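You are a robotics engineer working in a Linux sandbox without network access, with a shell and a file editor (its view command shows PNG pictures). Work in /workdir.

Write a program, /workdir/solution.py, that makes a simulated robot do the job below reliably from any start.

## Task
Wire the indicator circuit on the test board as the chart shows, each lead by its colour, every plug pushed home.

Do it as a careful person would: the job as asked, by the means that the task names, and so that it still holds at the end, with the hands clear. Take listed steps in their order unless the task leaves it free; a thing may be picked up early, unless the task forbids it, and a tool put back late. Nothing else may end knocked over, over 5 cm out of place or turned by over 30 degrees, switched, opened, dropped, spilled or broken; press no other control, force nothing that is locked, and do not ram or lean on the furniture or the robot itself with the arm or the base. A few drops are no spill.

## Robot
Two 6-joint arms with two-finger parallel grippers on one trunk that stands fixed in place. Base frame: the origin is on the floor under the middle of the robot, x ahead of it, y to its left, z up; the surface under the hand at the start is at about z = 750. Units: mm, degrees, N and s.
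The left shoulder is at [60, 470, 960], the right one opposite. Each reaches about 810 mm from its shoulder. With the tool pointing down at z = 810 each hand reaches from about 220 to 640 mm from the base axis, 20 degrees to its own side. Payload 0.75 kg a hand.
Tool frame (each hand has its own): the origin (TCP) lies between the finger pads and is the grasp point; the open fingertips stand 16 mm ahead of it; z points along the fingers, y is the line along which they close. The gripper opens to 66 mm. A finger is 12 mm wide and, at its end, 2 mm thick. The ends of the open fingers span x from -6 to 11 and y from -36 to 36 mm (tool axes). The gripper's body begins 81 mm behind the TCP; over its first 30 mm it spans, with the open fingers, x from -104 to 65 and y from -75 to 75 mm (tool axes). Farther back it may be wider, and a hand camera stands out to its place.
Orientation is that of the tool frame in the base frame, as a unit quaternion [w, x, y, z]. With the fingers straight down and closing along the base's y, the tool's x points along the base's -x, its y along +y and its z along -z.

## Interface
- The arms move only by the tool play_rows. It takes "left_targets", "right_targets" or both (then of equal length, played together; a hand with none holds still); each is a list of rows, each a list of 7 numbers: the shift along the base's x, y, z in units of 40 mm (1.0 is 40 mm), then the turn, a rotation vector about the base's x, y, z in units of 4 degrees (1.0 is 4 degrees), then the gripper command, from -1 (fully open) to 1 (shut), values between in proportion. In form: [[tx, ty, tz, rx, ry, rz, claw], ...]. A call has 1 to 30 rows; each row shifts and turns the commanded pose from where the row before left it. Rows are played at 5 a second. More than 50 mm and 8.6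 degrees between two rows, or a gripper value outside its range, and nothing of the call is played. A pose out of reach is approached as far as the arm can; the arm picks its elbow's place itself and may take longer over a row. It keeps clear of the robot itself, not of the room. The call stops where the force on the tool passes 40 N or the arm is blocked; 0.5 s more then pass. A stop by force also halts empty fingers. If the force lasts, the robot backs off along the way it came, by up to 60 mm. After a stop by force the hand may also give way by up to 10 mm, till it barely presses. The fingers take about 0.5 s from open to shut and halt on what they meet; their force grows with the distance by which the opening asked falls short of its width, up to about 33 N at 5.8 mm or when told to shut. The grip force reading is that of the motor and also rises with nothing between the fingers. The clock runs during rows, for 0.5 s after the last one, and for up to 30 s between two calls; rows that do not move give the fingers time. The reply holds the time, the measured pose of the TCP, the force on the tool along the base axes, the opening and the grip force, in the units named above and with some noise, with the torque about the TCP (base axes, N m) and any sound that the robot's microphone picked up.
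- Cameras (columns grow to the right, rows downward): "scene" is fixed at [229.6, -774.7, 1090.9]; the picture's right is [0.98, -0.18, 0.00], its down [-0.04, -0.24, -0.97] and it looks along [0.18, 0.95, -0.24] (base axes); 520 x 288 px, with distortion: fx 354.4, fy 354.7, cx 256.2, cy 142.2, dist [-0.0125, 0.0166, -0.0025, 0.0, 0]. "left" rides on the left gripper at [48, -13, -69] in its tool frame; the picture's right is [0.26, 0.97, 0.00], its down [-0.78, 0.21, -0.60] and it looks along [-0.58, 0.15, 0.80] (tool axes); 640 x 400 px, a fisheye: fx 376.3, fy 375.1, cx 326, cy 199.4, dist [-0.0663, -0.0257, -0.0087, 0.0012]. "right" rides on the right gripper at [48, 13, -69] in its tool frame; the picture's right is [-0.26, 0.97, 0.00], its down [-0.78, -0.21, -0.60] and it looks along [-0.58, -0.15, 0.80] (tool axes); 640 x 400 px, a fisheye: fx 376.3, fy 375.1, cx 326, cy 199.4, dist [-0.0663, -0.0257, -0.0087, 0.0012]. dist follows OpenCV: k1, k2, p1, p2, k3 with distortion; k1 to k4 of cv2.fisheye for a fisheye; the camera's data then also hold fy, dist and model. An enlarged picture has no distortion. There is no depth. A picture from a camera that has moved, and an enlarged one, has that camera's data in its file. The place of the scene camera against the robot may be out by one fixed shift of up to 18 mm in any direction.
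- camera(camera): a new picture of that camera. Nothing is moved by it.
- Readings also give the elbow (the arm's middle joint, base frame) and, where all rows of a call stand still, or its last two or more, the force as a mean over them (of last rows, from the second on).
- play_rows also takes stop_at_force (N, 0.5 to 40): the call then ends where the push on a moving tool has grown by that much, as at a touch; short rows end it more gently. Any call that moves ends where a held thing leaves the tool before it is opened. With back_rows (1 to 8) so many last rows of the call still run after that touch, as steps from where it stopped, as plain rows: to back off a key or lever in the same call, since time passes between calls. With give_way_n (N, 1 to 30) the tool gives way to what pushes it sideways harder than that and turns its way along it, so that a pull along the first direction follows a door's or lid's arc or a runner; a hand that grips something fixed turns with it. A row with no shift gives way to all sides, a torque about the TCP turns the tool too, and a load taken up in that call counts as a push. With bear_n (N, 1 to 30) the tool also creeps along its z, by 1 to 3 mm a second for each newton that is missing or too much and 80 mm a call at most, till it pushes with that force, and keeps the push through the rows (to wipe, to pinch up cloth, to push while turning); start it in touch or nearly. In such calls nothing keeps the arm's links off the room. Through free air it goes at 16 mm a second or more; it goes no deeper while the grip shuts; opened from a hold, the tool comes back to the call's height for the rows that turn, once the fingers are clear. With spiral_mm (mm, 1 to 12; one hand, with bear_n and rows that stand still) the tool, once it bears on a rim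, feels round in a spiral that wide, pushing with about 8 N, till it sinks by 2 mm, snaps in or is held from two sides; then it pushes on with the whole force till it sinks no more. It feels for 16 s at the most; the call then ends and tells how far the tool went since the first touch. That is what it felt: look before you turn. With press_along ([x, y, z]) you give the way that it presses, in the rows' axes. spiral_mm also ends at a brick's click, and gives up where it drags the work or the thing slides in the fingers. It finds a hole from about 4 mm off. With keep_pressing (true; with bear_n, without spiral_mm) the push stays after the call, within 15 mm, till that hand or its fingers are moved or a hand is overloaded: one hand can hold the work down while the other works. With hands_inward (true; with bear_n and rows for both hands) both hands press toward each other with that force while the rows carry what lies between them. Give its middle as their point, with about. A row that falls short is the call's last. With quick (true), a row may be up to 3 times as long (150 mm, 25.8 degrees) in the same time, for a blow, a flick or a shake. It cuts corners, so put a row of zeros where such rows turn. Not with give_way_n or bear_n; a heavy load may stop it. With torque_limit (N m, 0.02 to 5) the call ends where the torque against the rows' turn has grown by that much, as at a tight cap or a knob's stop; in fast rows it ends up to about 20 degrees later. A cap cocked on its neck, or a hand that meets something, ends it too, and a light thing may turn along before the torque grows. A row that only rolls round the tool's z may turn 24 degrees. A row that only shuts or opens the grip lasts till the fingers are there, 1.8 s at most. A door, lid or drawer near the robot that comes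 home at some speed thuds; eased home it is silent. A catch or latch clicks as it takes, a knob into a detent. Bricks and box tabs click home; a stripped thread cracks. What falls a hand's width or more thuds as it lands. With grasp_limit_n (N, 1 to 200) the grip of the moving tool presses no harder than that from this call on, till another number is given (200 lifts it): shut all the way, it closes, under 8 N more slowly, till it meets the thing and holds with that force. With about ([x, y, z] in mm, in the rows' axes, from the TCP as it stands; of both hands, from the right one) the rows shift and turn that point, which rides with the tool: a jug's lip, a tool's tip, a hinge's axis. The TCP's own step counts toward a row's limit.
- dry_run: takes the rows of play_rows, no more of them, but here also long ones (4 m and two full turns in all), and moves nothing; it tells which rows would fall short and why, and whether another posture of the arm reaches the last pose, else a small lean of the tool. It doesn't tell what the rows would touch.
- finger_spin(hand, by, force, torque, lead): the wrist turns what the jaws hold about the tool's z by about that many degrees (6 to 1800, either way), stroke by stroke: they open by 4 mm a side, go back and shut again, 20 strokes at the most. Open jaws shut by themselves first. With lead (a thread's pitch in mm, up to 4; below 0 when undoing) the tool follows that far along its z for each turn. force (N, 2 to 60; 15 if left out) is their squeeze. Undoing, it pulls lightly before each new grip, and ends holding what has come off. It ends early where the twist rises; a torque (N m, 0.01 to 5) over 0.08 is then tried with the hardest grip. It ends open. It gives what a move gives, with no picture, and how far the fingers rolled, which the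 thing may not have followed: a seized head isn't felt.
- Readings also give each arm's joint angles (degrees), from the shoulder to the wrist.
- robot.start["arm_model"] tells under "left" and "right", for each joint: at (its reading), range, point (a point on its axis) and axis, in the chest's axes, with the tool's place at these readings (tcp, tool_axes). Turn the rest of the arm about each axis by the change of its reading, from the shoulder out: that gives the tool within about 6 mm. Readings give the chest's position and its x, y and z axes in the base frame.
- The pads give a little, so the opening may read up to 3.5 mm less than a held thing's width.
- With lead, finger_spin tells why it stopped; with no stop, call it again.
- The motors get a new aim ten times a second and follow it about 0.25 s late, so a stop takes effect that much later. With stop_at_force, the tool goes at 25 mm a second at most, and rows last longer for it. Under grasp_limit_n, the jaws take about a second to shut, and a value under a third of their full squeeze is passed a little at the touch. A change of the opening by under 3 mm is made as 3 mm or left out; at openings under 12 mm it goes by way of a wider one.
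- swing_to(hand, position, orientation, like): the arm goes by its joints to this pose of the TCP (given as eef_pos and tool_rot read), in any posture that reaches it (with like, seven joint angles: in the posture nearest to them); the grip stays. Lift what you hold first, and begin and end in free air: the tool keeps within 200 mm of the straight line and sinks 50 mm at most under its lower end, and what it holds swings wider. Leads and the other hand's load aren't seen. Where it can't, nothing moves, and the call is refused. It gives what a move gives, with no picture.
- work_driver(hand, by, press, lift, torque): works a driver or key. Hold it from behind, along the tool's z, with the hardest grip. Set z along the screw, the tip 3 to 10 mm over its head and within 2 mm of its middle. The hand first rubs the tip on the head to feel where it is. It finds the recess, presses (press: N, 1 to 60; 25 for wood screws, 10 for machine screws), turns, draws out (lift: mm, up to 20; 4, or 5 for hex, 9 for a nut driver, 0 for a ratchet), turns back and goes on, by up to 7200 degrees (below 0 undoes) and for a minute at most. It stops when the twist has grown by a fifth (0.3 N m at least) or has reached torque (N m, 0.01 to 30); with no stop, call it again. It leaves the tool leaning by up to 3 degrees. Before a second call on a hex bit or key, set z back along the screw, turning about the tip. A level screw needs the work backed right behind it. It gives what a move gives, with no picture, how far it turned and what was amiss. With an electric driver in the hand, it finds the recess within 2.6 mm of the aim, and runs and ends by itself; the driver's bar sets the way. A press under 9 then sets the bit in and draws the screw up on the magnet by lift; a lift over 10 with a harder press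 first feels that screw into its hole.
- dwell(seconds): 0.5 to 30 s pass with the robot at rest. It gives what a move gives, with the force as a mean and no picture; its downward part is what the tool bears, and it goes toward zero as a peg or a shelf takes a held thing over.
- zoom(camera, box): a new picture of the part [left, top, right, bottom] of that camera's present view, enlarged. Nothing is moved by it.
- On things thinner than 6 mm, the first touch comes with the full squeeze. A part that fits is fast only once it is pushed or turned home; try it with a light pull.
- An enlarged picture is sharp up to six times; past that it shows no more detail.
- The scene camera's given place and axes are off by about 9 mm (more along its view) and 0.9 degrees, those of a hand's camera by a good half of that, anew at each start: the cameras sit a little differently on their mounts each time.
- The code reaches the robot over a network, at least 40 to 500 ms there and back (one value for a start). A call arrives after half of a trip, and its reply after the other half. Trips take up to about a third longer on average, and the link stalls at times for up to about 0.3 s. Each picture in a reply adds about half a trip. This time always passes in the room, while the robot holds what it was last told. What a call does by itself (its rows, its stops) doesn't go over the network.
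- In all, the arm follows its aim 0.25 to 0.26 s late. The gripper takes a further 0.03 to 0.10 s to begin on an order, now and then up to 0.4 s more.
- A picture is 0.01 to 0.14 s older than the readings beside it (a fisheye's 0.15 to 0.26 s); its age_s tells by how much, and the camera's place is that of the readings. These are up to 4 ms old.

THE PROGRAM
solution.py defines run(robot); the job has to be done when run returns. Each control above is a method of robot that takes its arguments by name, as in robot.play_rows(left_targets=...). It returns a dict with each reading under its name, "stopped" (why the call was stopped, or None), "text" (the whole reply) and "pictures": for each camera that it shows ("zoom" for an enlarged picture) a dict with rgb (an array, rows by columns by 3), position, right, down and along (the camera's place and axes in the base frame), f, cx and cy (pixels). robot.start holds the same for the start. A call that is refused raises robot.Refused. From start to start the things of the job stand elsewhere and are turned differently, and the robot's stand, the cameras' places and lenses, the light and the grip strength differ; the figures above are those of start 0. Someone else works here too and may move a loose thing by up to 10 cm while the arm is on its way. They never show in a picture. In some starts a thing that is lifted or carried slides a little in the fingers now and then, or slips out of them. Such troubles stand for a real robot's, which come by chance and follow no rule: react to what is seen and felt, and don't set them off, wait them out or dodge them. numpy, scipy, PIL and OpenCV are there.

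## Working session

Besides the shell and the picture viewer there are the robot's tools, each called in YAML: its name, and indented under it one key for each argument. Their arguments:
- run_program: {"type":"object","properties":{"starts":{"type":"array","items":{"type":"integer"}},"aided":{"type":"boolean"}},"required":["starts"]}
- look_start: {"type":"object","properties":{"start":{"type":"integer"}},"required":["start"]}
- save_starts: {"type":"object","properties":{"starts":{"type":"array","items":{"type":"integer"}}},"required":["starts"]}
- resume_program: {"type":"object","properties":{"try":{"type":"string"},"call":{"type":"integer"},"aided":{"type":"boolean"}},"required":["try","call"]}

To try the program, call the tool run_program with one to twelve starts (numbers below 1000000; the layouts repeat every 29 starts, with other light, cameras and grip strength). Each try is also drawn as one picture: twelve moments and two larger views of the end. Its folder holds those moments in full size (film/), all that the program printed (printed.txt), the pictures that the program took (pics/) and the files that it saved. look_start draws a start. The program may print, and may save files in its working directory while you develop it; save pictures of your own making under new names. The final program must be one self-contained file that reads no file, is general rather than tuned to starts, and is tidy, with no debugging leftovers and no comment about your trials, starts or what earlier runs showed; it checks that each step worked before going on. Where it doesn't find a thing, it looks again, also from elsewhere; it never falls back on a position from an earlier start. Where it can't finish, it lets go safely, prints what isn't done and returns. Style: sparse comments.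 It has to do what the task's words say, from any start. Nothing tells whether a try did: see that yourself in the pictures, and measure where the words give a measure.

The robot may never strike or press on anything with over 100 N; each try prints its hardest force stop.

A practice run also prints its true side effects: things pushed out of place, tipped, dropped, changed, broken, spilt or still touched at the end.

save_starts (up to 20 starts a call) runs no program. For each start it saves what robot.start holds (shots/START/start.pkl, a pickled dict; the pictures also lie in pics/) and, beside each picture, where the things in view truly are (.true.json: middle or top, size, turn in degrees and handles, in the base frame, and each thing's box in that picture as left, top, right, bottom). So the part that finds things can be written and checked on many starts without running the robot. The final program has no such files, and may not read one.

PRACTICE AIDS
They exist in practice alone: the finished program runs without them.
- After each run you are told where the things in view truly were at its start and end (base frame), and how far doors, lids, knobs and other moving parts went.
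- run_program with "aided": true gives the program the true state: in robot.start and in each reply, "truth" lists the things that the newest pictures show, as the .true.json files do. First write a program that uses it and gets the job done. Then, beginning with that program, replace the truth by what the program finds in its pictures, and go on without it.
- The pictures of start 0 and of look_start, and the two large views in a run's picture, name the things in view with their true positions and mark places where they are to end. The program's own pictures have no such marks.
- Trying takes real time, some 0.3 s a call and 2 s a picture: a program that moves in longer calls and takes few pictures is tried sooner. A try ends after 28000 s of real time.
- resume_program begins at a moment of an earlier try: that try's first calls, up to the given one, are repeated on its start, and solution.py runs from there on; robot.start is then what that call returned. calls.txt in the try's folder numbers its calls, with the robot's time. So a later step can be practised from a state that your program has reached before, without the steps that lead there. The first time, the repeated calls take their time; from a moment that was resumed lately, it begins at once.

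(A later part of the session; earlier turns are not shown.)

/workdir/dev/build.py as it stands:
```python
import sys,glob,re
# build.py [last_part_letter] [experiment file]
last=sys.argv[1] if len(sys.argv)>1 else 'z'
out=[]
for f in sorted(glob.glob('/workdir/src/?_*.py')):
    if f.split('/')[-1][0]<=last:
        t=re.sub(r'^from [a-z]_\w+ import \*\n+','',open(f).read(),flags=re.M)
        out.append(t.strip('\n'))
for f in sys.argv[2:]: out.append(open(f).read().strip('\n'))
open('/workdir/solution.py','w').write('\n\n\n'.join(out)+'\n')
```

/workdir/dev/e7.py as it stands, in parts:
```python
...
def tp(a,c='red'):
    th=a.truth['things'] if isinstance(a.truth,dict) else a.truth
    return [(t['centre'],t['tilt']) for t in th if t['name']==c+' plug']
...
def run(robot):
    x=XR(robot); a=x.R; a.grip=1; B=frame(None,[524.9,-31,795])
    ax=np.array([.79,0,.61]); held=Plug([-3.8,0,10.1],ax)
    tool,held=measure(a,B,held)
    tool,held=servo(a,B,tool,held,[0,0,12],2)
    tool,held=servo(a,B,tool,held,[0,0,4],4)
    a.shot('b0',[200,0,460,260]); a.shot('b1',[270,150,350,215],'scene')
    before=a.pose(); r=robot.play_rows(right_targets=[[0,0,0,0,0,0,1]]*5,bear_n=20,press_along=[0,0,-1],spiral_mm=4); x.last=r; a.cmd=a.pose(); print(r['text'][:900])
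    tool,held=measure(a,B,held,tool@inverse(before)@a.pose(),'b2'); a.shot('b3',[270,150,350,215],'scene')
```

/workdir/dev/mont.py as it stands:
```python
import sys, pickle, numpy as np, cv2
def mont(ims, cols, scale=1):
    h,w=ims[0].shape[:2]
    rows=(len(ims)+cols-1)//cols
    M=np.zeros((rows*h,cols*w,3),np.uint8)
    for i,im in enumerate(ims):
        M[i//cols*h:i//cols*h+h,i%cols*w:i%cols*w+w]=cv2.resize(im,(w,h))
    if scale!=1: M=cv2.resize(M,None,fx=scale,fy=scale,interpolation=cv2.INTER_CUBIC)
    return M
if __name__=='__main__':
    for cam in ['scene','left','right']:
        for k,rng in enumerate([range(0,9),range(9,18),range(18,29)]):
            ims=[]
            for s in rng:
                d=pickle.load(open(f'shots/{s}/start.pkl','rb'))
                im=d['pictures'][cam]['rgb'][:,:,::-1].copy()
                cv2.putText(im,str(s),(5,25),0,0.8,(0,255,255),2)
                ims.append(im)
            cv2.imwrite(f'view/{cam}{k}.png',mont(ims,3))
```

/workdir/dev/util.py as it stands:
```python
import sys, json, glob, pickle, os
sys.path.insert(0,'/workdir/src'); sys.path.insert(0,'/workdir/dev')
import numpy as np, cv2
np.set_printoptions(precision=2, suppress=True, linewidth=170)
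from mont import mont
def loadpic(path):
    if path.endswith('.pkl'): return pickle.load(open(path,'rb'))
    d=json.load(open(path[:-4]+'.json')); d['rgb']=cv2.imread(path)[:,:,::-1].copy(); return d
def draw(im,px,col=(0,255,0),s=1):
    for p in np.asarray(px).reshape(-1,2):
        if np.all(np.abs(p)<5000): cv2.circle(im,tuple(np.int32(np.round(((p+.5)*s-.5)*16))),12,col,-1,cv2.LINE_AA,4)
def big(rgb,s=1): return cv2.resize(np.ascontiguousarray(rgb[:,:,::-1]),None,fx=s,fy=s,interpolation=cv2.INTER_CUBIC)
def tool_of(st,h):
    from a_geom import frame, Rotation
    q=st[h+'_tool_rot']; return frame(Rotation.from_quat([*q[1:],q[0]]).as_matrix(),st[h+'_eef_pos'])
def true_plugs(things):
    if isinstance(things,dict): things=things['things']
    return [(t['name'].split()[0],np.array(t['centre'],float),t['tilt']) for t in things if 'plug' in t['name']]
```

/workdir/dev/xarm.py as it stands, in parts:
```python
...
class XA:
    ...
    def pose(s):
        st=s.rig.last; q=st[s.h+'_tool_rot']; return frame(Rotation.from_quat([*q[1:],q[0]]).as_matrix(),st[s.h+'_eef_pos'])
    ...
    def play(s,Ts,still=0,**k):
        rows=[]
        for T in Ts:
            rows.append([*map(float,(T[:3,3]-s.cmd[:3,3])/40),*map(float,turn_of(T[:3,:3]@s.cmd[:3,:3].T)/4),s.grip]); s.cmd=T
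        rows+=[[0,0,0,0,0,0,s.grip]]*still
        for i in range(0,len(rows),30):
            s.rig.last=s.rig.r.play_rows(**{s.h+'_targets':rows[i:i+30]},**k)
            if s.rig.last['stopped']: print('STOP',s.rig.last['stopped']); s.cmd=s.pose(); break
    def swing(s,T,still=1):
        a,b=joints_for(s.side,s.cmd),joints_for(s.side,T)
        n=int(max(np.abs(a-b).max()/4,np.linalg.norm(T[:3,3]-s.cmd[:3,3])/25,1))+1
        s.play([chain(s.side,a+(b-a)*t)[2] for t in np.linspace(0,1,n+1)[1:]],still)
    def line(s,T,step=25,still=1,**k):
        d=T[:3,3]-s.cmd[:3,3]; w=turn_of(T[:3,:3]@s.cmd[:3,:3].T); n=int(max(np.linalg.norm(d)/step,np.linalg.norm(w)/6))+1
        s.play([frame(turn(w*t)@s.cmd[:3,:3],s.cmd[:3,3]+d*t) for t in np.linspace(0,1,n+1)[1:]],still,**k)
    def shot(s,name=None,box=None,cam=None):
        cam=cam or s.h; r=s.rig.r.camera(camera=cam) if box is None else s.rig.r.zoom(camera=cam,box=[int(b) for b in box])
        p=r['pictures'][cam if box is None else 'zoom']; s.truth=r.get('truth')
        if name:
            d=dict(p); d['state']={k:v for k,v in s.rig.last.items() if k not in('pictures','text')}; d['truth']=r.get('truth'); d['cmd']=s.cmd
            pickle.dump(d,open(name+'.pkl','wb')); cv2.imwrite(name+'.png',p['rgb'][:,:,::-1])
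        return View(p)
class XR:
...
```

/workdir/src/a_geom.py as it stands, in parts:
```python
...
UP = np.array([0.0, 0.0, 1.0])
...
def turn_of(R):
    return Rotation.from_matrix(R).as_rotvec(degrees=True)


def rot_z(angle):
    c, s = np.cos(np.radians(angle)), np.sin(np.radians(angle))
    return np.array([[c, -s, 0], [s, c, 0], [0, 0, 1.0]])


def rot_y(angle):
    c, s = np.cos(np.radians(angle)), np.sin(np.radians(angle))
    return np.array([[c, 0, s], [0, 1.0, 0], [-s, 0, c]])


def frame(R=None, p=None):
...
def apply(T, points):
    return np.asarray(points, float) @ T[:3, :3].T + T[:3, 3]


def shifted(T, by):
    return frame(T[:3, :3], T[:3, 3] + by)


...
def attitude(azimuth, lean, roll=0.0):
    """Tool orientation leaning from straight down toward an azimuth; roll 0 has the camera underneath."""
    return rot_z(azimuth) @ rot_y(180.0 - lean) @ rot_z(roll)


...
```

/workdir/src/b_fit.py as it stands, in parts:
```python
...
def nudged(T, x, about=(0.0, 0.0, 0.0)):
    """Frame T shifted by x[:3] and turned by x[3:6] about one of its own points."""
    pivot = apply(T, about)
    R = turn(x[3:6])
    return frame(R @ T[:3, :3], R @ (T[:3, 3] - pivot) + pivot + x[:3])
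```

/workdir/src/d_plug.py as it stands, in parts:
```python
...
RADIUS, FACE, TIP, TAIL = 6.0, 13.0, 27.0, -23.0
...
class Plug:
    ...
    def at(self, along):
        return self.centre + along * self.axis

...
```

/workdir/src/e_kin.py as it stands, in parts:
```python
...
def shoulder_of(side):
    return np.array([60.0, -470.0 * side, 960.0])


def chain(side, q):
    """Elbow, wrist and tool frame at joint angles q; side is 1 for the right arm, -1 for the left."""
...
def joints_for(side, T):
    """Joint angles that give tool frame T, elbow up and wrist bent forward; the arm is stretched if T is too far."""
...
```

View /workdir/view/a.png

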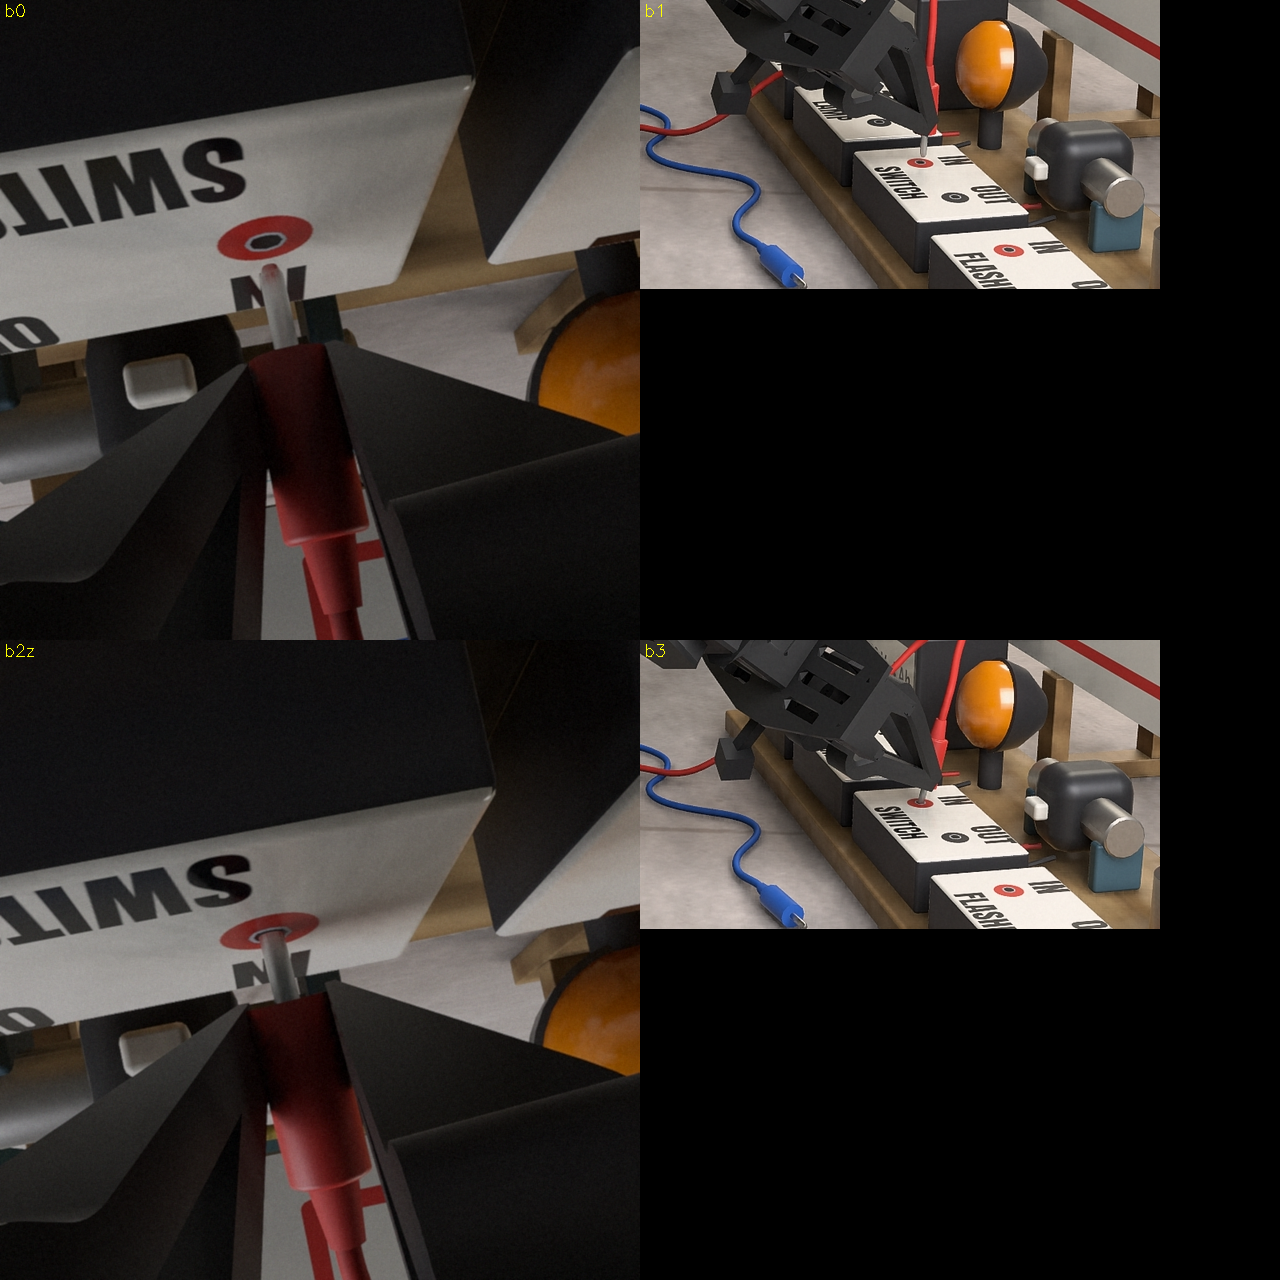

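```bash
cd /workdir && cat >> src/e_kin.py <<'E'


def jacobian(side, q, point=None):
    """Rows: shift of a point of the hand (the TCP if none is given) and turn, per degree of each joint."""
    elbow, wrist, T = chain(side, q)
    base = rot_z(side * q[0])
    forearm = base @ rot_y(q[1] + q[2])
    axes = np.array([side * UP, base[:, 1], base[:, 1], side * forearm[:, 2],
                     (forearm @ rot_z(side * q[3]))[:, 1], side * T[:3, 2]])
    origins = np.array([shoulder_of(side), shoulder_of(side), elbow, wrist, wrist, wrist])
    point = T[:3, 3] if point is None else point
    return np.hstack([np.radians(np.cross(axes, point - origins)), axes]).T
E
cat > dev/stiff.py <<'E'
from util import *; from e_kin import *
X=[];Y=[];S=[]
for f in sorted(glob.glob('runs/009_start*/[lr]??.pkl')):
    d=loadpic(f); h='left' if f[-7]=='l' else 'right'; s=1 if h=='right' else -1; st=d['state']
    q=joints_for(s,tool_of(st,h)); qc=joints_for(s,d['cmd']); J=jacobian(s,q)
    tau=np.degrees(J[:3]).T@np.array(st[h+'_ft_force'])/1000+J[3:].T@np.array(st[h+'_ft_torque'])
    if np.abs(qc-q).max()<4: X.append(qc-q); Y.append(tau); S.append(f.split('/')[1]+h[0])
X=np.array(X);Y=np.array(Y);S=np.array(S)
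for j in range(6):
    k=np.polyfit(X[:,j],Y[:,j],1); print(j,k.round(3),np.std(Y[:,j]-np.polyval(k,X[:,j])).round(3),np.corrcoef(X[:,j],Y[:,j])[0,1].round(2),np.percentile(X[:,j],[5,25,50,75,95]),np.percentile(Y[:,j],[5,25,50,75,95]))
m=S=='009_start4r'; print(np.hstack([X[m],Y[m]]))
E
python3 dev/stiff.py
```

```text
0 [-1.44  0.19] 0.908 -0.48 [-0.35 -0.08  0.21  0.51  0.74] [-1.67 -1.03 -0.1   0.82  1.39]
1 [0.03 0.54] 0.92 0.02 [-1.77 -0.61  0.15  0.74  1.1 ] [-1.22 -0.19  0.75  1.27  1.77]
2 [-0.68  0.71] 2.337 -0.4 [-2.51 -1.68 -0.86  0.59  2.16] [-3.13 -1.55  2.3   3.29  3.92]
3 [-0.03  0.04] 0.291 -0.09 [-1.52 -0.69 -0.09  0.52  1.16] [-0.39 -0.24  0.06  0.29  0.46]
4 [0.11 0.8 ] 1.901 0.07 [-2.16 -0.3   0.62  0.97  1.39] [-2.5  -1.1   1.39  2.27  3.27]
5 [-0.01  0.04] 0.074 -0.13 [-1.   -0.42 -0.16  0.73  1.27] [-0.11 -0.02  0.06  0.1   0.13]
[[-0.11  1.04 -0.77 -0.27  0.29 -0.16  0.45 -1.21 -1.16  0.19 -0.15  0.06]
 [-0.14  1.48 -3.11  0.09  1.66 -0.16  0.71  1.22  3.85 -0.12  2.79  0.08]
 [-0.16 -0.73 -0.1  -0.41  0.06 -0.22 -0.31 -0.02 -3.18  0.17 -2.47  0.06]
 [ 0.7   0.17  0.87 -1.56 -1.19  0.73 -0.12 -1.21 -1.13 -0.35 -0.08  0.09]
 [ 0.48 -0.38  0.57 -1.26 -1.6   0.76 -1.68  0.75  3.33  0.5   2.45  0.11]
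 [ 0.67 -0.22  0.11 -0.91 -1.36  0.31 -1.3   1.43  3.78  0.27  3.29  0.11]
 [ 0.23 -1.93  1.49 -0.98 -1.51  1.08  1.39 -0.37 -3.24 -0.09 -2.79 -0.12]
 [-0.2  -0.36 -1.04  0.74  0.69 -0.42  0.94  0.5  -2.3  -0.43 -1.11 -0.05]
 [ 0.49  0.72 -2.03  1.5   0.94 -1.15 -1.04 -0.9   1.65  0.26  1.11  0.03]
 [ 0.45  0.8  -2.21  0.71  1.17 -1.01 -1.43  0.32  2.95  0.43  1.43  0.06]
 [-0.13 -0.47 -1.02  1.48  0.92 -1.09  1.29  1.25 -1.56 -0.33 -1.08 -0.02]
 [-0.    0.89 -2.08  0.61  0.91 -0.63 -0.88  1.28  3.58  0.32  2.09  0.12]
 [-0.14  1.37 -3.42 -0.51  1.42 -0.29  0.66  1.18  2.3   0.21  2.27  0.11]]
```

```bash
cd /workdir && cat > dev/e8.py <<'E'
def run(robot):
    x=XR(robot); a=x.R; a.grip=1; log=[]
    x.L.swing(frame(attitude(0,0),[260,330,1050]))
    for p,R in (([380,-280,800],attitude(20,40,0)),([330,-270,800],attitude(-80,30,180)),([400,-270,800],attitude(0,0,0))):
        a.swing(frame(R,np.add(p,[0,0,80]))); a.line(frame(R,p),10,2)
        for i in range(24):
            a.line(shifted(a.cmd,[0,0,-4]),4,1); st=x.last
            log.append((a.cmd,a.pose(),st['right_ft_force'],st['right_ft_torque']))
            if st['right_ft_force'][2]>30 or st['stopped']: break
        for d in ([-4,0,0],[-4,0,0],[8,0,0],[4,0,0],[4,0,0],[-8,0,0],[0,4,0],[0,4,0],[0,-8,0],[0,-4,0],[0,-4,0]):
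            a.line(shifted(a.cmd,d),4,1); st=x.last; log.append((a.cmd,a.pose(),st['right_ft_force'],st['right_ft_torque']))
        a.line(frame(R,np.add(p,[0,0,80])))
    pickle.dump(log,open('log.pkl','wb'))
E
python3 dev/build.py e dev/xarm.py dev/e8.py
```

```text
(no output)
```

run_program:
  starts: [2]

```text
start 2: the program ran to its end; ended at 158 s after 116 calls; force stops 0; side effects: none; picture: runs/011_start2/film.png
truly, at the start (base frame, mm): red lead middle [462.0, 187.0, 753.0]; red plug middle [481.0, 375.0, 756.0], turned -9.0 degrees; red plug middle [400.0, 26.0, 756.0], turned -20.0 degrees; yellow lead middle [276.0, 63.0, 753.0]; yellow plug middle [266.0, 242.0, 756.0], turned 6.0 degrees; yellow plug middle [257.0, -116.0, 756.0], turned -9.0 degrees; blue lead middle [398.0, 96.0, 753.0]; blue plug middle [379.0, 275.0, 756.0], turned 9.0 degrees; blue plug middle [387.0, -83.0, 756.0], turned -7.0 degrees; green lead middle [350.0, 131.0, 753.0]; green plug middle [335.0, 309.0, 756.0], turned 9.0 degrees; green plug middle [336.0, -49.0, 756.0], turned -7.0 degrees
truly, at the end (base frame, mm): red lead middle [462.0, 187.0, 753.0]; red plug middle [481.0, 375.0, 756.0], turned -9.0 degrees; red plug middle [400.0, 26.0, 756.0], turned -20.0 degrees; yellow lead middle [276.0, 63.0, 753.0]; yellow plug middle [266.0, 242.0, 756.0], turned 6.0 degrees; yellow plug middle [257.0, -116.0, 756.0], turned -9.0 degrees; blue lead middle [398.0, 96.0, 753.0]; blue plug middle [379.0, 275.0, 756.0], turned 9.0 degrees; blue plug middle [387.0, -83.0, 756.0], turned -7.0 degrees; green lead middle [350.0, 131.0, 753.0]; green plug middle [335.0, 309.0, 756.0], turned 9.0 degrees; green plug middle [336.0, -49.0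, 756.0], turned -7.0 degrees
```

```bash
cd /workdir && cat > dev/stiff2.py <<'E'
from util import *; from e_kin import *
log=pickle.load(open(sorted(glob.glob('runs/*/log.pkl'))[-1],'rb'))
for c,p,F,Mo in log[::1]:
    q=joints_for(1,p); qc=joints_for(1,c); J=jacobian(1,q); tip=apply(p,[3,0,16])
    if F[2]>2 or tip[2]<757: print(tip.round(0),(c-p)[:3,3].round(0),np.round(F),np.round(Mo,1),(qc-q).round(1),(np.degrees(jacobian(1,q,tip)[:3]).T@np.array(F)/1000).round(1))
E
python3 dev/stiff2.py | awk 'NR%2==1' | sed 's/  */ /g' | head -50
```

```text
[ 385. -277. 791.] [ 2. -0. -9.] [-1. -0. 4.] [-0. 0.1 0. ] [ 0.6 2.3 -0.7 2.5 1.8 -1.4] [ 0.1 -1.4 -0.6 -0. 0.4 0. ]
[ 385. -277. 783.] [ 2. -0. -9.] [-0. -0. 3.] [-0.1 0.2 0. ] [ 0.6 2.4 -0.9 2.5 1.5 -1.5] [-0. -0.9 -0.4 -0. 0.3 -0. ]
[ 384. -277. 774.] [ 3. 0. -8.] [-1. 1. 5.] [-0.1 0.1 0. ] [ 0.5 2.3 -0.9 2.4 1.4 -1.3] [ 0.4 -1.8 -0.9 -0.1 0.5 0. ]
[ 383. -278. 766.] [ 4. 1. -8.] [-2. 1. 5.] [-0.1 0.2 0. ] [ 0.6 2.4 -1.1 2.7 1.5 -1.4] [ 0.7 -1.4 -0.3 -0.1 0.3 0. ]
[ 383. -279. 757.] [ 4. 2. -7.] [-4. -2. 5.] [-0.1 0.1 0. ] [ 0.7 2.1 -1.3 2.8 1.2 -1.4] [ 0.2 -1.1 0.9 0. -0. -0. ]
[ 383. -279. 749.] [ 4. 2. -7.] [-3. -1. 5.] [-0.1 0.1 0. ] [ 0.7 2.2 -1.3 2.7 1.2 -1.4] [ 0. -1.3 0.4 0. 0.2 -0. ]
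[ 383. -280. 742.] [ 4. 3. -8.] [-4. -1. 4.] [-0.1 0.1 0. ] [ 0.7 2.4 -1.4 2.3 1.3 -1. ] [ 0.2 -0.9 0.8 -0. -0. 0. ]
[ 384. -280. 734.] [ 4. 3. -8.] [-3. -2. 5.] [-0.1 0.1 0.1] [ 0.5 2.4 -1.4 1.1 1.3 0.1] [-0.3 -1.1 0.7 0.1 0.1 -0. ]
[ 385. -279. 726.] [ 3. 2. -8.] [-4. -2. 4.] [ 0. 0.1 -0. ] [ 0.1 2.2 -1. -0.3 1.5 0.8] [-0.1 -0.6 1.2 0.1 -0.1 -0. ]
[ 384. -280. 722.] [ 3. 2. -13.] [-2. -2. 5.] [-0.1 0.1 0. ] [ 0.1 3.4 -1.4 -1. 2.4 1.8] [-0.2 -1.2 0.5 0.1 0.2 -0. ]
[ 385. -279. 715.] [ 2. 2. -13.] [-1. -3. 5.] [0. 0.1 0. ] [-0.3 3.4 -1.3 -2.2 2.3 2.4] [-0.6 -1.4 0.3 0.2 0.4 -0. ]
[ 385. -278. 708.] [ 3. 1. -14.] [-3. -1. 5.] [-0.1 0.1 0.1] [-0.2 3.8 -1.3 -1.6 3.1 2.7] [ 0.3 -1.1 0.6 -0. 0.1 0. ]
[ 384. -277. 704.] [ -1. -1. -14.] [ 1. 0. -1.] [ 0.1 -0.1 0. ] [-0.6 3.6 -0.6 -3.1 3.3 3.4] [-0.2 0.2 -0.2 0. 0. -0. ]
[ 384. -277. 703.] [ 3. -1. -14.] [-4. -2. 3.] [ 0.1 -0.1 -0.1] [-0.9 3.6 -1.1 -3.1 3.1 3.3] [ 0.2 0.1 1.7 0. -0.4 -0. ]
[ 393. -276. 704.] [ 3. -1. -14.] [-4. -2. 5.] [ 0.1 -0.1 -0.1] [-0.8 3.6 -1.2 -2.8 2.8 2.8] [ 0.1 -0.9 1.1 0.1 -0. -0. ]
[ 387. -274. 704.] [ 1. 1. -14.] [-1. -2. 2.] [ 0.1 -0.1 -0. ] [-0.4 3.6 -0.9 -3. 3.2 3.2] [-0.3 -0.4 0.5 0.1 0. -0. ]
[ 387. -273. 704.] [ 0. -4. -14.] [2. 3. 0.] [-0.1 0.1 0. ] [-1. 3.6 -0.3 -3.2 3.5 3.7] [ 0.5 -1.1 -1.7 -0.3 0.6 0. ]
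[ 388. -281. 704.] [ -0. -4. -14.] [ 2. 1. -1.] [-0. 0.1 0. ] [-1. 3.5 -0.4 -2.9 3.4 3.4] [ 0. -0.1 -0.7 -0. 0.2 0. ]
[ 333. -280. 794.] [ -1. -0. -14.] [-0. -0. 3.] [-0.1 0.1 0. ] [ 0.6 1.9 0.7 -1.3 -2.3 2.5] [-0.1 -1. -0.3 -0.2 0.3 0. ]
[ 333. -280. 786.] [ -1. -1. -15.] [ 2. -0. 3.] [-0.1 0.1 -0. ] [ 0.5 2. 0.6 -1.4 -2.2 2.5] [-0.4 -1.2 -0.8 -0.5 0.2 -0. ]
[ 332. -280. 778.] [ -0. -0. -14.] [-1. -2. 3.] [-0. 0.1 0. ] [ 0.5 2. 0.5 -1.5 -2.3 2.5] [-0.3 -0.5 0.5 -0.1 0.6 0. ]
[ 332. -280. 770.] [ -0. -1. -14.] [1. 0. 3.] [-0.1 0.1 -0. ] [ 0.4 2. 0.4 -1.5 -2.2 2.4] [-0.1 -1. -0.6 -0.3 0.2 -0. ]
[ 332. -280. 763.] [ -0. -0. -15.] [-0. -1. 3.] [-0. 0.1 0. ] [ 0.4 2.2 0.2 -1.4 -2.2 2.6] [-0.3 -0.8 0.1 -0.2 0.5 0. ]
[ 332. -280. 754.] [ 0. -0. -15.] [ 0. -0. 3.] [-0.1 0.1 0. ] [ 0.4 2.2 0.1 -1.5 -2.1 2.7] [-0.1 -1. -0.3 -0.2 0.3 -0. ]
[ 331. -280. 746.] [ 1. 0. -15.] [-0. -0. 3.] [-0.1 0.1 0. ] [ 0.3 2.3 -0.1 -1.4 -2. 2.4] [-0. -0.8 -0.1 -0.1 0.3 0. ]
[ 330. -282. 737.] [ 1. 1. -14.] [-2. -1. 3.] [-0.1 0.1 0. ] [ 0.3 2.2 -0.3 -1.4 -1.8 2.5] [ 0.1 -0.7 0.4 0.1 0.6 0. ]
[ 329. -283. 729.] [ 2. 2. -14.] [-3. -5. 4.] [-0. 0.1 0. ] [ 0.3 2.3 -0.7 -1.5 -1.7 2.6] [-0.7 -0.1 2. 0.1 1.5 0. ]
[ 329. -283. 721.] [ 3. 3. -13.] [-3. -5. 5.] [-0.1 0.1 0. ] [ 0.3 2.3 -0.7 -1.5 -1.7 2.4] [-0.7 -0.1 2.1 0.1 1.5 0. ]
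[ 329. -283. 713.] [ 3. 3. -13.] [-4. -5. 3.] [-0.1 0.1 0. ] [ 0.3 2.3 -0.9 -1.4 -1.6 2.5] [-0.6 0.5 2.5 0.2 1.5 0. ]
[ 329. -283. 706.] [ 2. 2. -14.] [-4. -5. 6.] [0.4 0.1 0.1] [ 0.3 2.4 -0.8 -1.5 -1.7 2.6] [-0.7 -0.4 2.4 0.1 1.9 0. ]
[ 328. -281. 705.] [ -4. 1. -13.] [4. 2. 4.] [0.9 0.2 0. ] [ 1. 2. 0.2 -1.4 -1.8 2.6] [-0.2 -2.2 -2.1 -0.7 -0.3 -0. ]
[ 331. -280. 705.] [ 4. -0. -14.] [-5. -4. 4.] [ 0.4 -0.1 0. ] [-0.1 2.5 -1. -1.6 -1.4 2.2] [-0.1 0.4 2.6 0.5 1.5 0. ]
[ 335. -281. 704.] [ -3. 0. -13.] [6. 4. 1.] [ 0.6 0.2 -0.1] [ 0.9 2. -0. -1.5 -1.4 2.3] [-0.1 -2.2 -3.2 -0.9 -1. -0. ]
[ 331. -275. 706.] [ 1. 2. -14.] [-4. -7. 4.] [ 0.4 -0.1 0. ] [ 0.5 2.4 -0.8 -1.3 -1.5 1.9] [-1.2 0.6 3.2 0.1 2. 0. ]
[ 331. -278. 704.] [ 1. -6. -13.] [ 4. 7. -1.] [ 0.3 0.2 -0.2] [-0.3 2. 0.2 -1.7 -1.5 2.2] [ 1.2 -1.8 -3.5 -0.3 -1.6 -0. ]
[ 396. -269. 793.] [ 1. -1. -13.] [-1. -0. 4.] [-0.1 0. 0.1] [-0.2 1.9 0.1 0.2 -1.7 0.5] [ 0.1 -1.4 -0.4 0.1 0.2 -0. ]
[ 397. -269. 785.] [ 0. -1. -13.] [-0. -2. 3.] [-0.1 0. 0.2] [-0.3 1.8 0.2 0.3 -1.9 0.3] [-0.5 -1.1 -0.2 -0.2 0.3 -0. ]
[ 397. -269. 778.] [ 0. -1. -14.] [1. 1. 4.] [-0.1 0.1 0.1] [-0.2 2. 0.2 0.2 -2. 0.5] [-0.1 -1.6 -1.4 -0. -0.3 0. ]
[ 397. -269. 770.] [ 0. -1. -14.] [-0. -0. 3.] [-0.1 0.1 0.1] [-0.2 2. 0. 0.3 -1.9 0.3] [ 0. -1. -0.4 0. 0.1 -0. ]
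[ 397. -269. 763.] [ 0. -1. -15.] [ 0. -1. 3.] [-0.1 0.1 0.1] [-0.2 2.1 0. 0.3 -2. 0.3] [-0.3 -1.2 -0.5 -0.1 0.1 -0. ]
[ 397. -269. 754.] [ 0. -1. -14.] [0. 0. 4.] [-0.1 0.1 0.1] [-0.2 2.1 -0. 0.2 -1.8 0.3] [ 0. -1.5 -0.8 0. -0. 0. ]
[ 397. -270. 746.] [ 0. -0. -14.] [2. 0. 3.] [-0.1 0.1 0.2] [-0.2 2.2 -0.2 0.2 -1.7 0.4] [-0.3 -1.4 -1.1 -0.1 -0.3 -0. ]
[ 396. -270. 738.] [ 1. -0. -14.] [-0. 0. 4.] [-0.1 0. 0.1] [-0.2 2.3 -0.4 0.2 -1.8 0.3] [ 0.1 -1.4 -0.6 0. 0. 0. ]
[ 396. -270. 730.] [ 2. -0. -14.] [-0. -0. 3.] [-0.2 0.1 0.1] [-0.2 2.2 -0.5 0.3 -1.7 0.3] [ 0. -1.3 -0.5 0. 0.1 -0. ]
[ 395. -270. 722.] [ 2. 0. -14.] [-3. -2. 3.] [-0.1 0.1 0.1] [-0.2 2.3 -0.6 0.3 -1.8 0.2] [-0.1 -0.5 0.9 -0. 0.7 -0. ]
[ 394. -271. 713.] [ 3. 1. -13.] [-3. -1. 3.] [-0.1 0. 0.1] [-0.2 2.2 -0.9 0.2 -1.6 0.3] [ 0.4 -0.5 0.9 0.1 0.7 -0. ]
[ 393. -271. 705.] [ 4. 1. -13.] [-3. -2. 3.] [-0.1 0.1 0.1] [-0.2 2.3 -1.1 0.1 -1.6 0.4] [ 0.1 -0. 1.3 0. 0.8 -0. ]
[ 394. -271. 700.] [ -1. 1. -12.] [3. 1. 1.] [-0. 0.1 0.1] [ 0.1 1.9 -0.3 0.3 -1.6 0.4] [-0.4 -1.2 -1.5 -0.1 -0.6 0. ]
[ 390. -270. 700.] [ 6. 0. -12.] [-5. -3. 3.] [ 0. -0.1 -0. ] [-0.5 2.2 -1.3 0.3 -1.6 -0.2] [ 0.1 0.5 2.2 0. 1.2 -0. ]
[ 400. -270. 700.] [ 5. 0. -12.] [-7. -2. 3.] [ 0. -0.1 -0.1] [-0.4 2.3 -1.3 0.1 -1.3 -0.1] [ 0.6 0.7 3. 0.2 1.6 -0. ]
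```

```bash
cd /workdir && sed -i 's/\[380,-280,800\]/[400,-170,790]/; s/\[330,-270,800\]/[330,-165,790]/; s/\[400,-270,800\]/[400,-170,790]/' dev/e8.py && python3 dev/build.py e dev/xarm.py dev/e8.py && cat > dev/stiff2.py <<'E'
from util import *; from e_kin import *
log=pickle.load(open(sorted(glob.glob('runs/*/log.pkl'))[-1],'rb')); X=[];Y=[]
for k,(c,p,F,Mo) in enumerate(log):
    q=joints_for(1,p); qc=joints_for(1,c); tip=apply(p,[3,0,16]); tau=np.degrees(jacobian(1,q,tip)[:3]).T@np.array(F)/1000
    if F[2]>8:
        X.append(qc-q);Y.append(tau)
        if k%3==0: print(tip.round(0),(c-p)[:3,3].round(0),np.round(F),np.round(Mo,1),(qc-q).round(1),tau.round(1))
X=np.array(X);Y=np.array(Y)
for j in range(6): k=np.polyfit(Y[:,j],X[:,j],1); print(j,k,np.corrcoef(X[:,j],Y[:,j])[0,1].round(2))
E
```

```text
(no output)
```

run_program:
  starts: [2]

```text
start 2: the program ran to its end; ended at 113 s after 79 calls; force stops 3, the hardest at 40 N; side effects: none; picture: runs/012_start2/film.png
truly, at the start (base frame, mm): red lead middle [462.0, 187.0, 753.0]; red plug middle [481.0, 375.0, 756.0], turned -9.0 degrees; red plug middle [400.0, 26.0, 756.0], turned -20.0 degrees; yellow lead middle [276.0, 63.0, 753.0]; yellow plug middle [266.0, 242.0, 756.0], turned 6.0 degrees; yellow plug middle [257.0, -116.0, 756.0], turned -9.0 degrees; blue lead middle [398.0, 96.0, 753.0]; blue plug middle [379.0, 275.0, 756.0], turned 9.0 degrees; blue plug middle [387.0, -83.0, 756.0], turned -7.0 degrees; green lead middle [350.0, 131.0, 753.0]; green plug middle [335.0, 309.0, 756.0], turned 9.0 degrees; green plug middle [336.0, -49.0, 756.0], turned -7.0 degrees
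truly, at the end (base frame, mm): red lead middle [462.0, 187.0, 753.0]; red plug middle [481.0, 375.0, 756.0], turned -9.0 degrees; red plug middle [400.0, 26.0, 756.0], turned -20.0 degrees; yellow lead middle [276.0, 63.0, 753.0]; yellow plug middle [266.0, 242.0, 756.0], turned 6.0 degrees; yellow plug middle [257.0, -116.0, 756.0], turned -9.0 degrees; blue lead middle [398.0, 96.0, 753.0]; blue plug middle [379.0, 275.0, 756.0], turned 9.0 degrees; blue plug middle [387.0, -83.0, 756.0], turned -7.0 degrees; green lead middle [350.0, 131.0, 753.0]; green plug middle [335.0, 309.0, 756.0], turned 9.0 degrees; green plug middle [336.0, -49.0, 756.0], turned -7.0 degrees
STOP stopped in row 2 (right hand): the force on the tool passed its limit at 40 N (the readings are from after the stop); the commanded pose is now the measured one
STOP stopped in row 3 (right hand): the force on the tool passed its limit at 40 N (the readings are from after the stop); the commanded pose is now the measured one
STOP stopped in row 4 (right hand): the force on the tool passed its limit at 40 N (the readings are from after the stop); the commanded pose is now the measured one
```

```bash
cd /workdir && python3 dev/stiff2.py | sed 's/  */ /g' | head -40
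```

```text
[ 406. -167. 754.] [ 1. 0. -18.] [-16. -14. 28.] [-0.3 0.4 0. ] [ 0.3 3.4 -2. 3. 0.6 -2.2] [ 0.1 -8.7 2. 0.3 1.3 -0. ]
[ 335. -177. 753.] [ -3. 2. -12.] [-4. -4. 16.] [0.1 0. 0.1] [ 0.7 1.6 -0.2 -0.4 -0.9 1. ] [-0.1 -5. -0. -0.4 2.6 0. ]
[ 335. -177. 753.] [ -4. 2. -23.] [-12. -13. 34.] [0.1 0. 0.1] [ 0.5 3. -0.4 -0.2 -2.3 1.1] [-0.1 -9.9 1.8 -0.5 6.5 0. ]
[ 335. -177. 753.] [ -4. 2. -23.] [-12. -15. 34.] [ 0.1 -0.1 0. ] [ 0.4 3. -0.5 0.2 -2.3 0.5] [-0.6 -9.5 2.3 -0.6 6.8 0. ]
[ 399. -167. 750.] [ -1. -3. -16.] [-9. -8. 23.] [-0. 0.3 0.1] [-0.8 1.5 1. 2. -2.7 -2.6] [-0.1 -8. -0.1 -0.1 2.7 -0. ]
[ 399. -168. 749.] [ -6. -3. -24.] [-6. -7. 36.] [-0.4 0.8 0.2] [-0.5 2.2 1.6 2.3 -3.8 -2.5] [ -0.4 -14.6 -4.4 -0.2 2. -0. ]
0 [0.37 0.13] 0.24
1 [-0.12 1.08] -0.54
2 [-0.34 -0.09] -0.73
3 [1.48 1.76] 0.57
4 [-0.29 -0.95] -0.39
5 [59.6 -0.85] 0.85
```

```bash
cd /workdir && python3 - <<'E'
t=open('dev/e7.py').read(); t=t[:t.index('def run')].replace("[524.9,-31,795]","[525,-30,792]")
open('dev/e7lib.py','w').write(t)
E
cat > dev/e9.py <<'E'
def run(robot):
    x=XR(robot); a=x.R; a.grip=1; B=frame(None,[525,-30,792]); held=Plug([-3.6,.3,9.9],[.76,0,.65])
    a.line(a.cmd,still=1); T0=a.pose(); q0=a.q(); c0=a.cmd.copy(); tip=held.at(TIP); t0=apply(T0,tip)
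    for i in range(16):
        T=a.pose(); d=apply(T,tip)-t0; e=turn_of(T[:3,:3]@T0[:3,:3].T)
        C=nudged(a.cmd,np.r_[-0.8*d[:2],-2.5,-0.8*e],tip)
        a.play([C],1); T=a.pose(); a.shot(None,[300,60,340,100]); st=x.last
        print(i,'tip',apply(T,tip)-t0,'rot',turn_of(T[:3,:3]@T0[:3,:3].T),'F',st['right_ft_force'],'dq',(joints_for(1,a.cmd)-joints_for(1,T)).round(1),tp(a)[-1],[l for l in st['text'].split('\n') if 'sound' in l or 'click' in l])
        if st['right_ft_force'][2]>30: break
    a.shot('b2',[200,0,460,260]); a.shot('b3',[270,150,350,215],'scene')
E
python3 dev/build.py e dev/xarm.py dev/e7lib.py dev/e9.py
```

```text
(no output)
```

resume_program:
  try: "runs/010_start0"
  call: 46
  aided: true

```text
start 0: the program ran to its end; ended at 59 s after 35 calls; force stops 0; side effects: tb red lead b is still touched; picture: runs/013_start0/film.png
truly, at the start (base frame, mm): red lead middle [376.0, -19.0, 753.0]; red plug middle [369.0, 161.0, 756.0], turned 7.0 degrees; red plug middle [354.0, -197.0, 756.0], turned -10.0 degrees; yellow lead middle [274.0, -49.0, 753.0]; yellow plug middle [256.0, 130.0, 756.0], turned 8.0 degrees; yellow plug middle [262.0, -228.0, 756.0], turned -7.0 degrees; blue lead middle [423.0, 84.0, 753.0]; blue plug middle [377.0, 258.0, 756.0], turned 17.0 degrees; blue plug middle [440.0, -95.0, 756.0], turned 2.0 degrees; green lead middle [337.0, 10.0, 753.0]; green plug middle [336.0, 190.0, 756.0], turned 4.0 degrees; green plug middle [308.0, -167.0, 756.0], turned -11.0 degrees
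truly, at the end (base frame, mm): red lead middle [501.0, 39.0, 824.0]; red plug middle [387.0, 136.0, 756.0], turned 50.0 degrees; red plug middle [525.0, -61.0, 818.0], turned 20.0 degrees; yellow lead middle [274.0, -49.0, 753.0]; yellow plug middle [256.0, 130.0, 756.0], turned 8.0 degrees; yellow plug middle [262.0, -228.0, 756.0], turned -7.0 degrees; blue lead middle [423.0, 84.0, 753.0]; blue plug middle [377.0, 258.0, 756.0], turned 17.0 degrees; blue plug middle [440.0, -95.0, 756.0], turned 2.0 degrees; green lead middle [337.0, 10.0, 753.0]; green plug middle [336.0, 190.0, 756.0], turned 5.0 degrees; green plug middle [308.0, -167.0, 756.0], turned -12.0 degrees
0 tip [-0.07 -0.08 -1.69] rot [-0.2  -0.06  0.17] F [-4.7, -5.2, 3.6] dq [-0.   0.1 -0.  -0.1 -0.   0.3] ([525.0, -62.0, 820.0], 1) []
1 tip [ 0.39  0.14 -3.48] rot [-0.14 -0.16  0.06] F [-3.7, -4.8, 3.1] dq [-0.   0.1  0.1  0.  -0.2  0.4] ([525.0, -62.0, 818.0], 1) []
2 tip [ 0.73  0.57 -3.35] rot [ 0.42 -0.22 -0.32] F [-4.3, -4.1, 5.9] dq [-0.1  0.3  0.1  0.2 -0.3 -0.1] ([525.0, -62.0, 818.0], 1) []
3 tip [ 0.73  0.57 -3.35] rot [ 0.42 -0.22 -0.32] F [-8.5, -9.8, 7.7] dq [-0.1  0.5  0.1  0.2 -0.4 -0.5] ([525.0, -61.0, 818.0], 1) []
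4 tip [ 1.79  1.61 -2.86] rot [ 0.28 -0.75  0.36] F [-4.2, -4.2, 7.4] dq [-0.1  0.7  0.   1.6 -0.1 -1.4] ([526.0, -60.0, 818.0], 1) []
5 tip [ 1.66  1.47 -2.95] rot [ 0.08 -0.3   0.16] F [-4.9, -5.8, 7.4] dq [-0.1  0.7  0.4  1.3 -0.2 -0.8] ([526.0, -60.0, 818.0], 1) []
6 tip [ 1.62  1.43 -2.95] rot [ 0.18 -0.24  0.2 ] F [-1.3, -0.3, 5.2] dq [ 0.   0.8  0.6  1.2 -0.1 -0.6] ([526.0, -60.0, 818.0], 1) []
7 tip [ 1.71  1.45 -2.93] rot [ 0.29 -0.39 -0.  ] F [0.9, 1.3, 8.0] dq [ 0.   0.9  0.8  1.5 -0.1 -0.9] ([526.0, -60.0, 818.0], 1) []
8 tip [ 1.62  1.34 -2.85] rot [ 0.23 -0.24  0.1 ] F [0.9, -0.1, 7.9] dq [ 0.1  1.1  1.   1.3 -0.1 -0.6] ([526.0, -60.0, 818.0], 1) []
9 tip [ 1.71  1.25 -2.83] rot [ 0.24 -0.39  0.1 ] F [1.9, 1.1, 8.4] dq [ 0.1  1.2  1.1  1.7 -0.  -0.8] ([526.0, -60.0, 818.0], 1) []
10 tip [ 1.65  1.14 -2.85] rot [ 0.23 -0.29  0.11] F [3.8, 3.8, 9.7] dq [ 0.1  1.4  1.3  1.8  0.  -0.7] ([526.0, -60.0, 818.0], 1) []
11 tip [ 1.71  1.15 -2.83] rot [ 0.24 -0.39  0.1 ] F [4.6, 5.3, 11.9] dq [ 0.2  1.5  1.4  2.1  0.1 -0.9] ([526.0, -60.0, 818.0], 1) []
12 tip [ 0.97  0.95 -2.87] rot [ 0.32 -0.13 -0.11] F [0.8, 0.2, 11.9] dq [ 0.2  1.7  1.5  1.8  0.  -0.8] ([525.0, -61.0, 818.0], 1) []
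13 tip [ 1.03  0.95 -2.85] rot [ 0.32 -0.23 -0.11] F [4.2, 4.8, 14.0] dq [ 0.2  1.9  1.6  1.9  0.  -0.9] ([525.0, -61.0, 818.0], 1) []
14 tip [ 1.01  0.87 -2.83] rot [ 0.09 -0.4   0.16] F [0.8, -1.3, 15.0] dq [ 0.2  2.1  1.5  2.3  0.  -1.1] ([525.0, -61.0, 818.0], 1) []
15 tip [ 1.11  0.97 -2.93] rot [ 0.09 -0.4   0.16] F [1.9, 2.2, 17.7] dq [ 0.1  2.3  1.5  2.7 -0.  -1.2] ([525.0, -61.0, 818.0], 1) []
```

```bash
cd /workdir && python3 - <<'E'
import cv2,numpy as np
a=[cv2.imread(f) for f in ('runs/010_start0/b0.png','runs/013_start0/b2.png','runs/010_start0/b2z.png')]
b=[cv2.imread(f) for f in ('runs/010_start0/b1.png','runs/013_start0/b3.png','runs/010_start0/b3.png')]
g=lambda i:np.uint8((i/255.)**.6*255)
A=np.hstack([cv2.resize(g(i[190:390,180:380]),None,fx=2.5,fy=2.5,interpolation=cv2.INTER_CUBIC) for i in a])
B=np.hstack([cv2.resize(i[80:180,240:340],None,fx=5,fy=5,interpolation=cv2.INTER_CUBIC) for i in b])
cv2.imwrite('view/a.png',np.vstack([A,B]))
E
```

```text
(no output)
```

View /workdir/view/a.png

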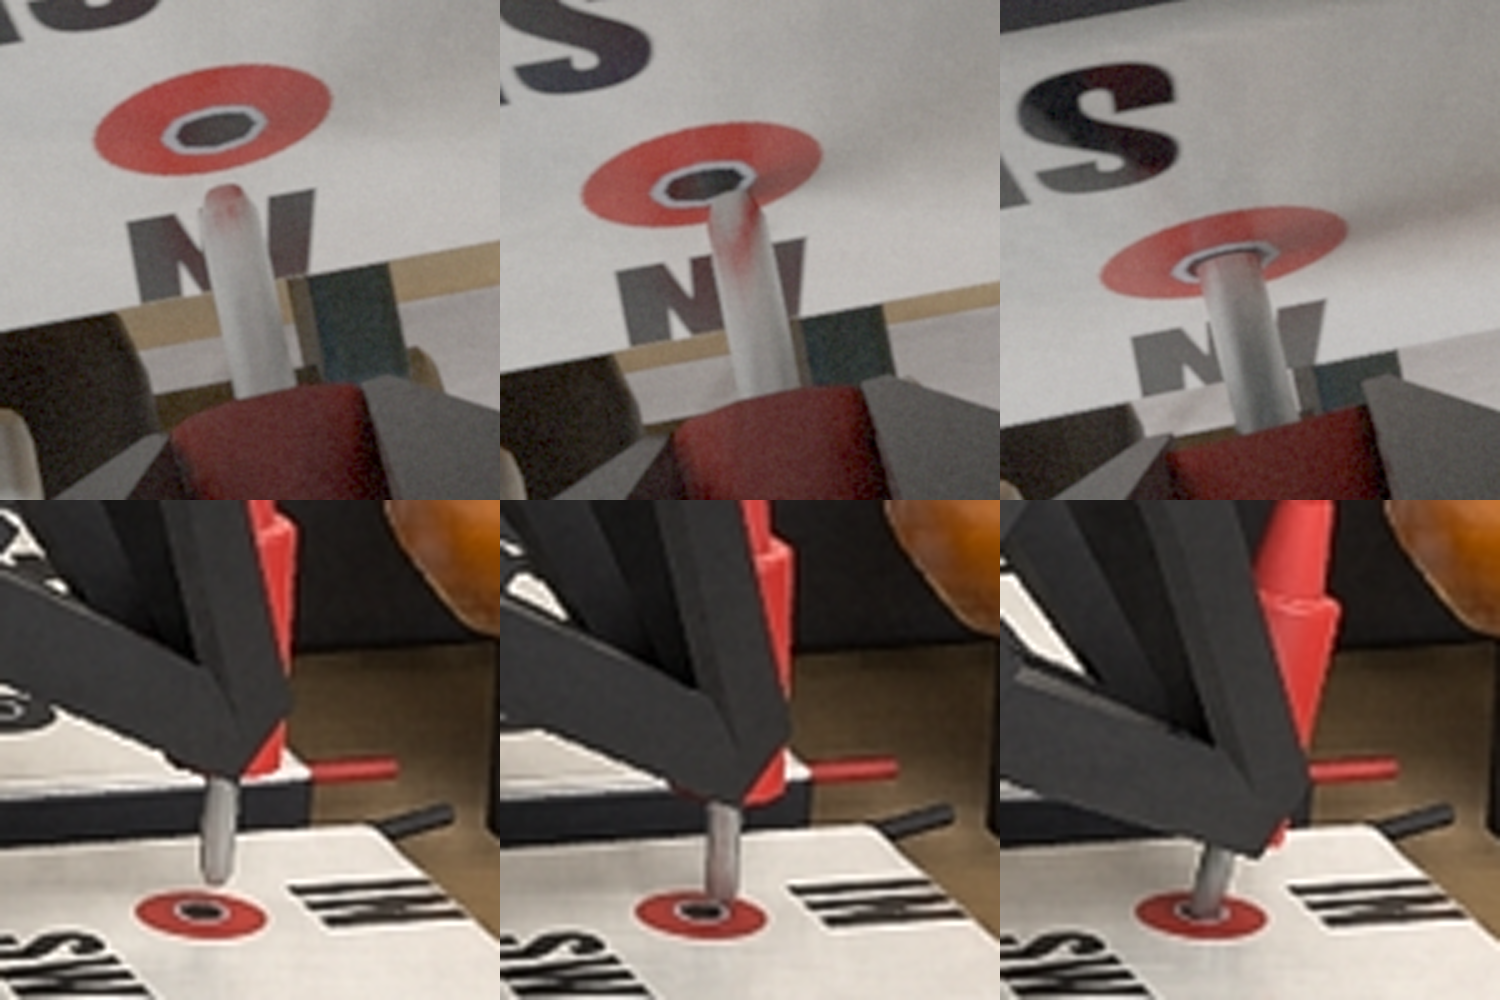

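```bash
cd /workdir && cat > dev/e10.py <<'E'
def run(robot):
    x=XR(robot); a=x.R; a.grip=1; n=0; rng=np.random.default_rng(0)
    x.L.swing(frame(attitude(0,0),[260,330,1050]))
    for y in (-60,-110,-170,-220,-140,-20,40,80):
        for az in (-25,5,35,60):
            T=frame(attitude(az,50),[520+rng.uniform(-8,8),y-10+rng.uniform(-5,5),842+rng.uniform(-4,8)]); q=joints_for(1,T)
            if q[2]<28 or q[4]<12: continue
            a.line(T,15,2); a.shot(f'c{n:02d}'); a.shot(f'c{n:02d}z',[200,0,460,260]); n+=1
E
python3 dev/build.py e dev/xarm.py dev/e7lib.py dev/e10.py
```

```text
(no output)
```

resume_program:
  try: "runs/008_start0"
  call: 27
  aided: true

```text
start 0: the program ran to its end; ended at 96 s after 73 calls; force stops 0; side effects: tb red lead b is still touched; picture: runs/014_start0/film.png
truly, at the start (base frame, mm): red lead middle [376.0, -19.0, 753.0]; red plug middle [369.0, 161.0, 756.0], turned 7.0 degrees; red plug middle [354.0, -197.0, 756.0], turned -10.0 degrees; yellow lead middle [274.0, -49.0, 753.0]; yellow plug middle [256.0, 130.0, 756.0], turned 8.0 degrees; yellow plug middle [262.0, -228.0, 756.0], turned -7.0 degrees; blue lead middle [423.0, 84.0, 753.0]; blue plug middle [377.0, 258.0, 756.0], turned 17.0 degrees; blue plug middle [440.0, -95.0, 756.0], turned 2.0 degrees; green lead middle [337.0, 10.0, 753.0]; green plug middle [336.0, 190.0, 756.0], turned 4.0 degrees; green plug middle [308.0, -167.0, 756.0], turned -11.0 degrees
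truly, at the end (base frame, mm): red lead middle [518.0, 26.0, 810.0]; red plug middle [461.0, 49.0, 758.0], turned -164.0 degrees; red plug middle [522.0, 58.0, 832.0], turned 51.0 degrees; yellow lead middle [274.0, -49.0, 753.0]; yellow plug middle [256.0, 130.0, 756.0], turned 8.0 degrees; yellow plug middle [262.0, -228.0, 756.0], turned -7.0 degrees; blue lead middle [423.0, 83.0, 753.0]; blue plug middle [378.0, 257.0, 756.0], turned 19.0 degrees; blue plug middle [440.0, -95.0, 756.0], turned -2.0 degrees; green lead middle [337.0, 10.0, 753.0]; green plug middle [336.0, 190.0, 756.0], turned 5.0 degrees; green plug middle [308.0, -167.0, 756.0], turned -12.0 degrees
```

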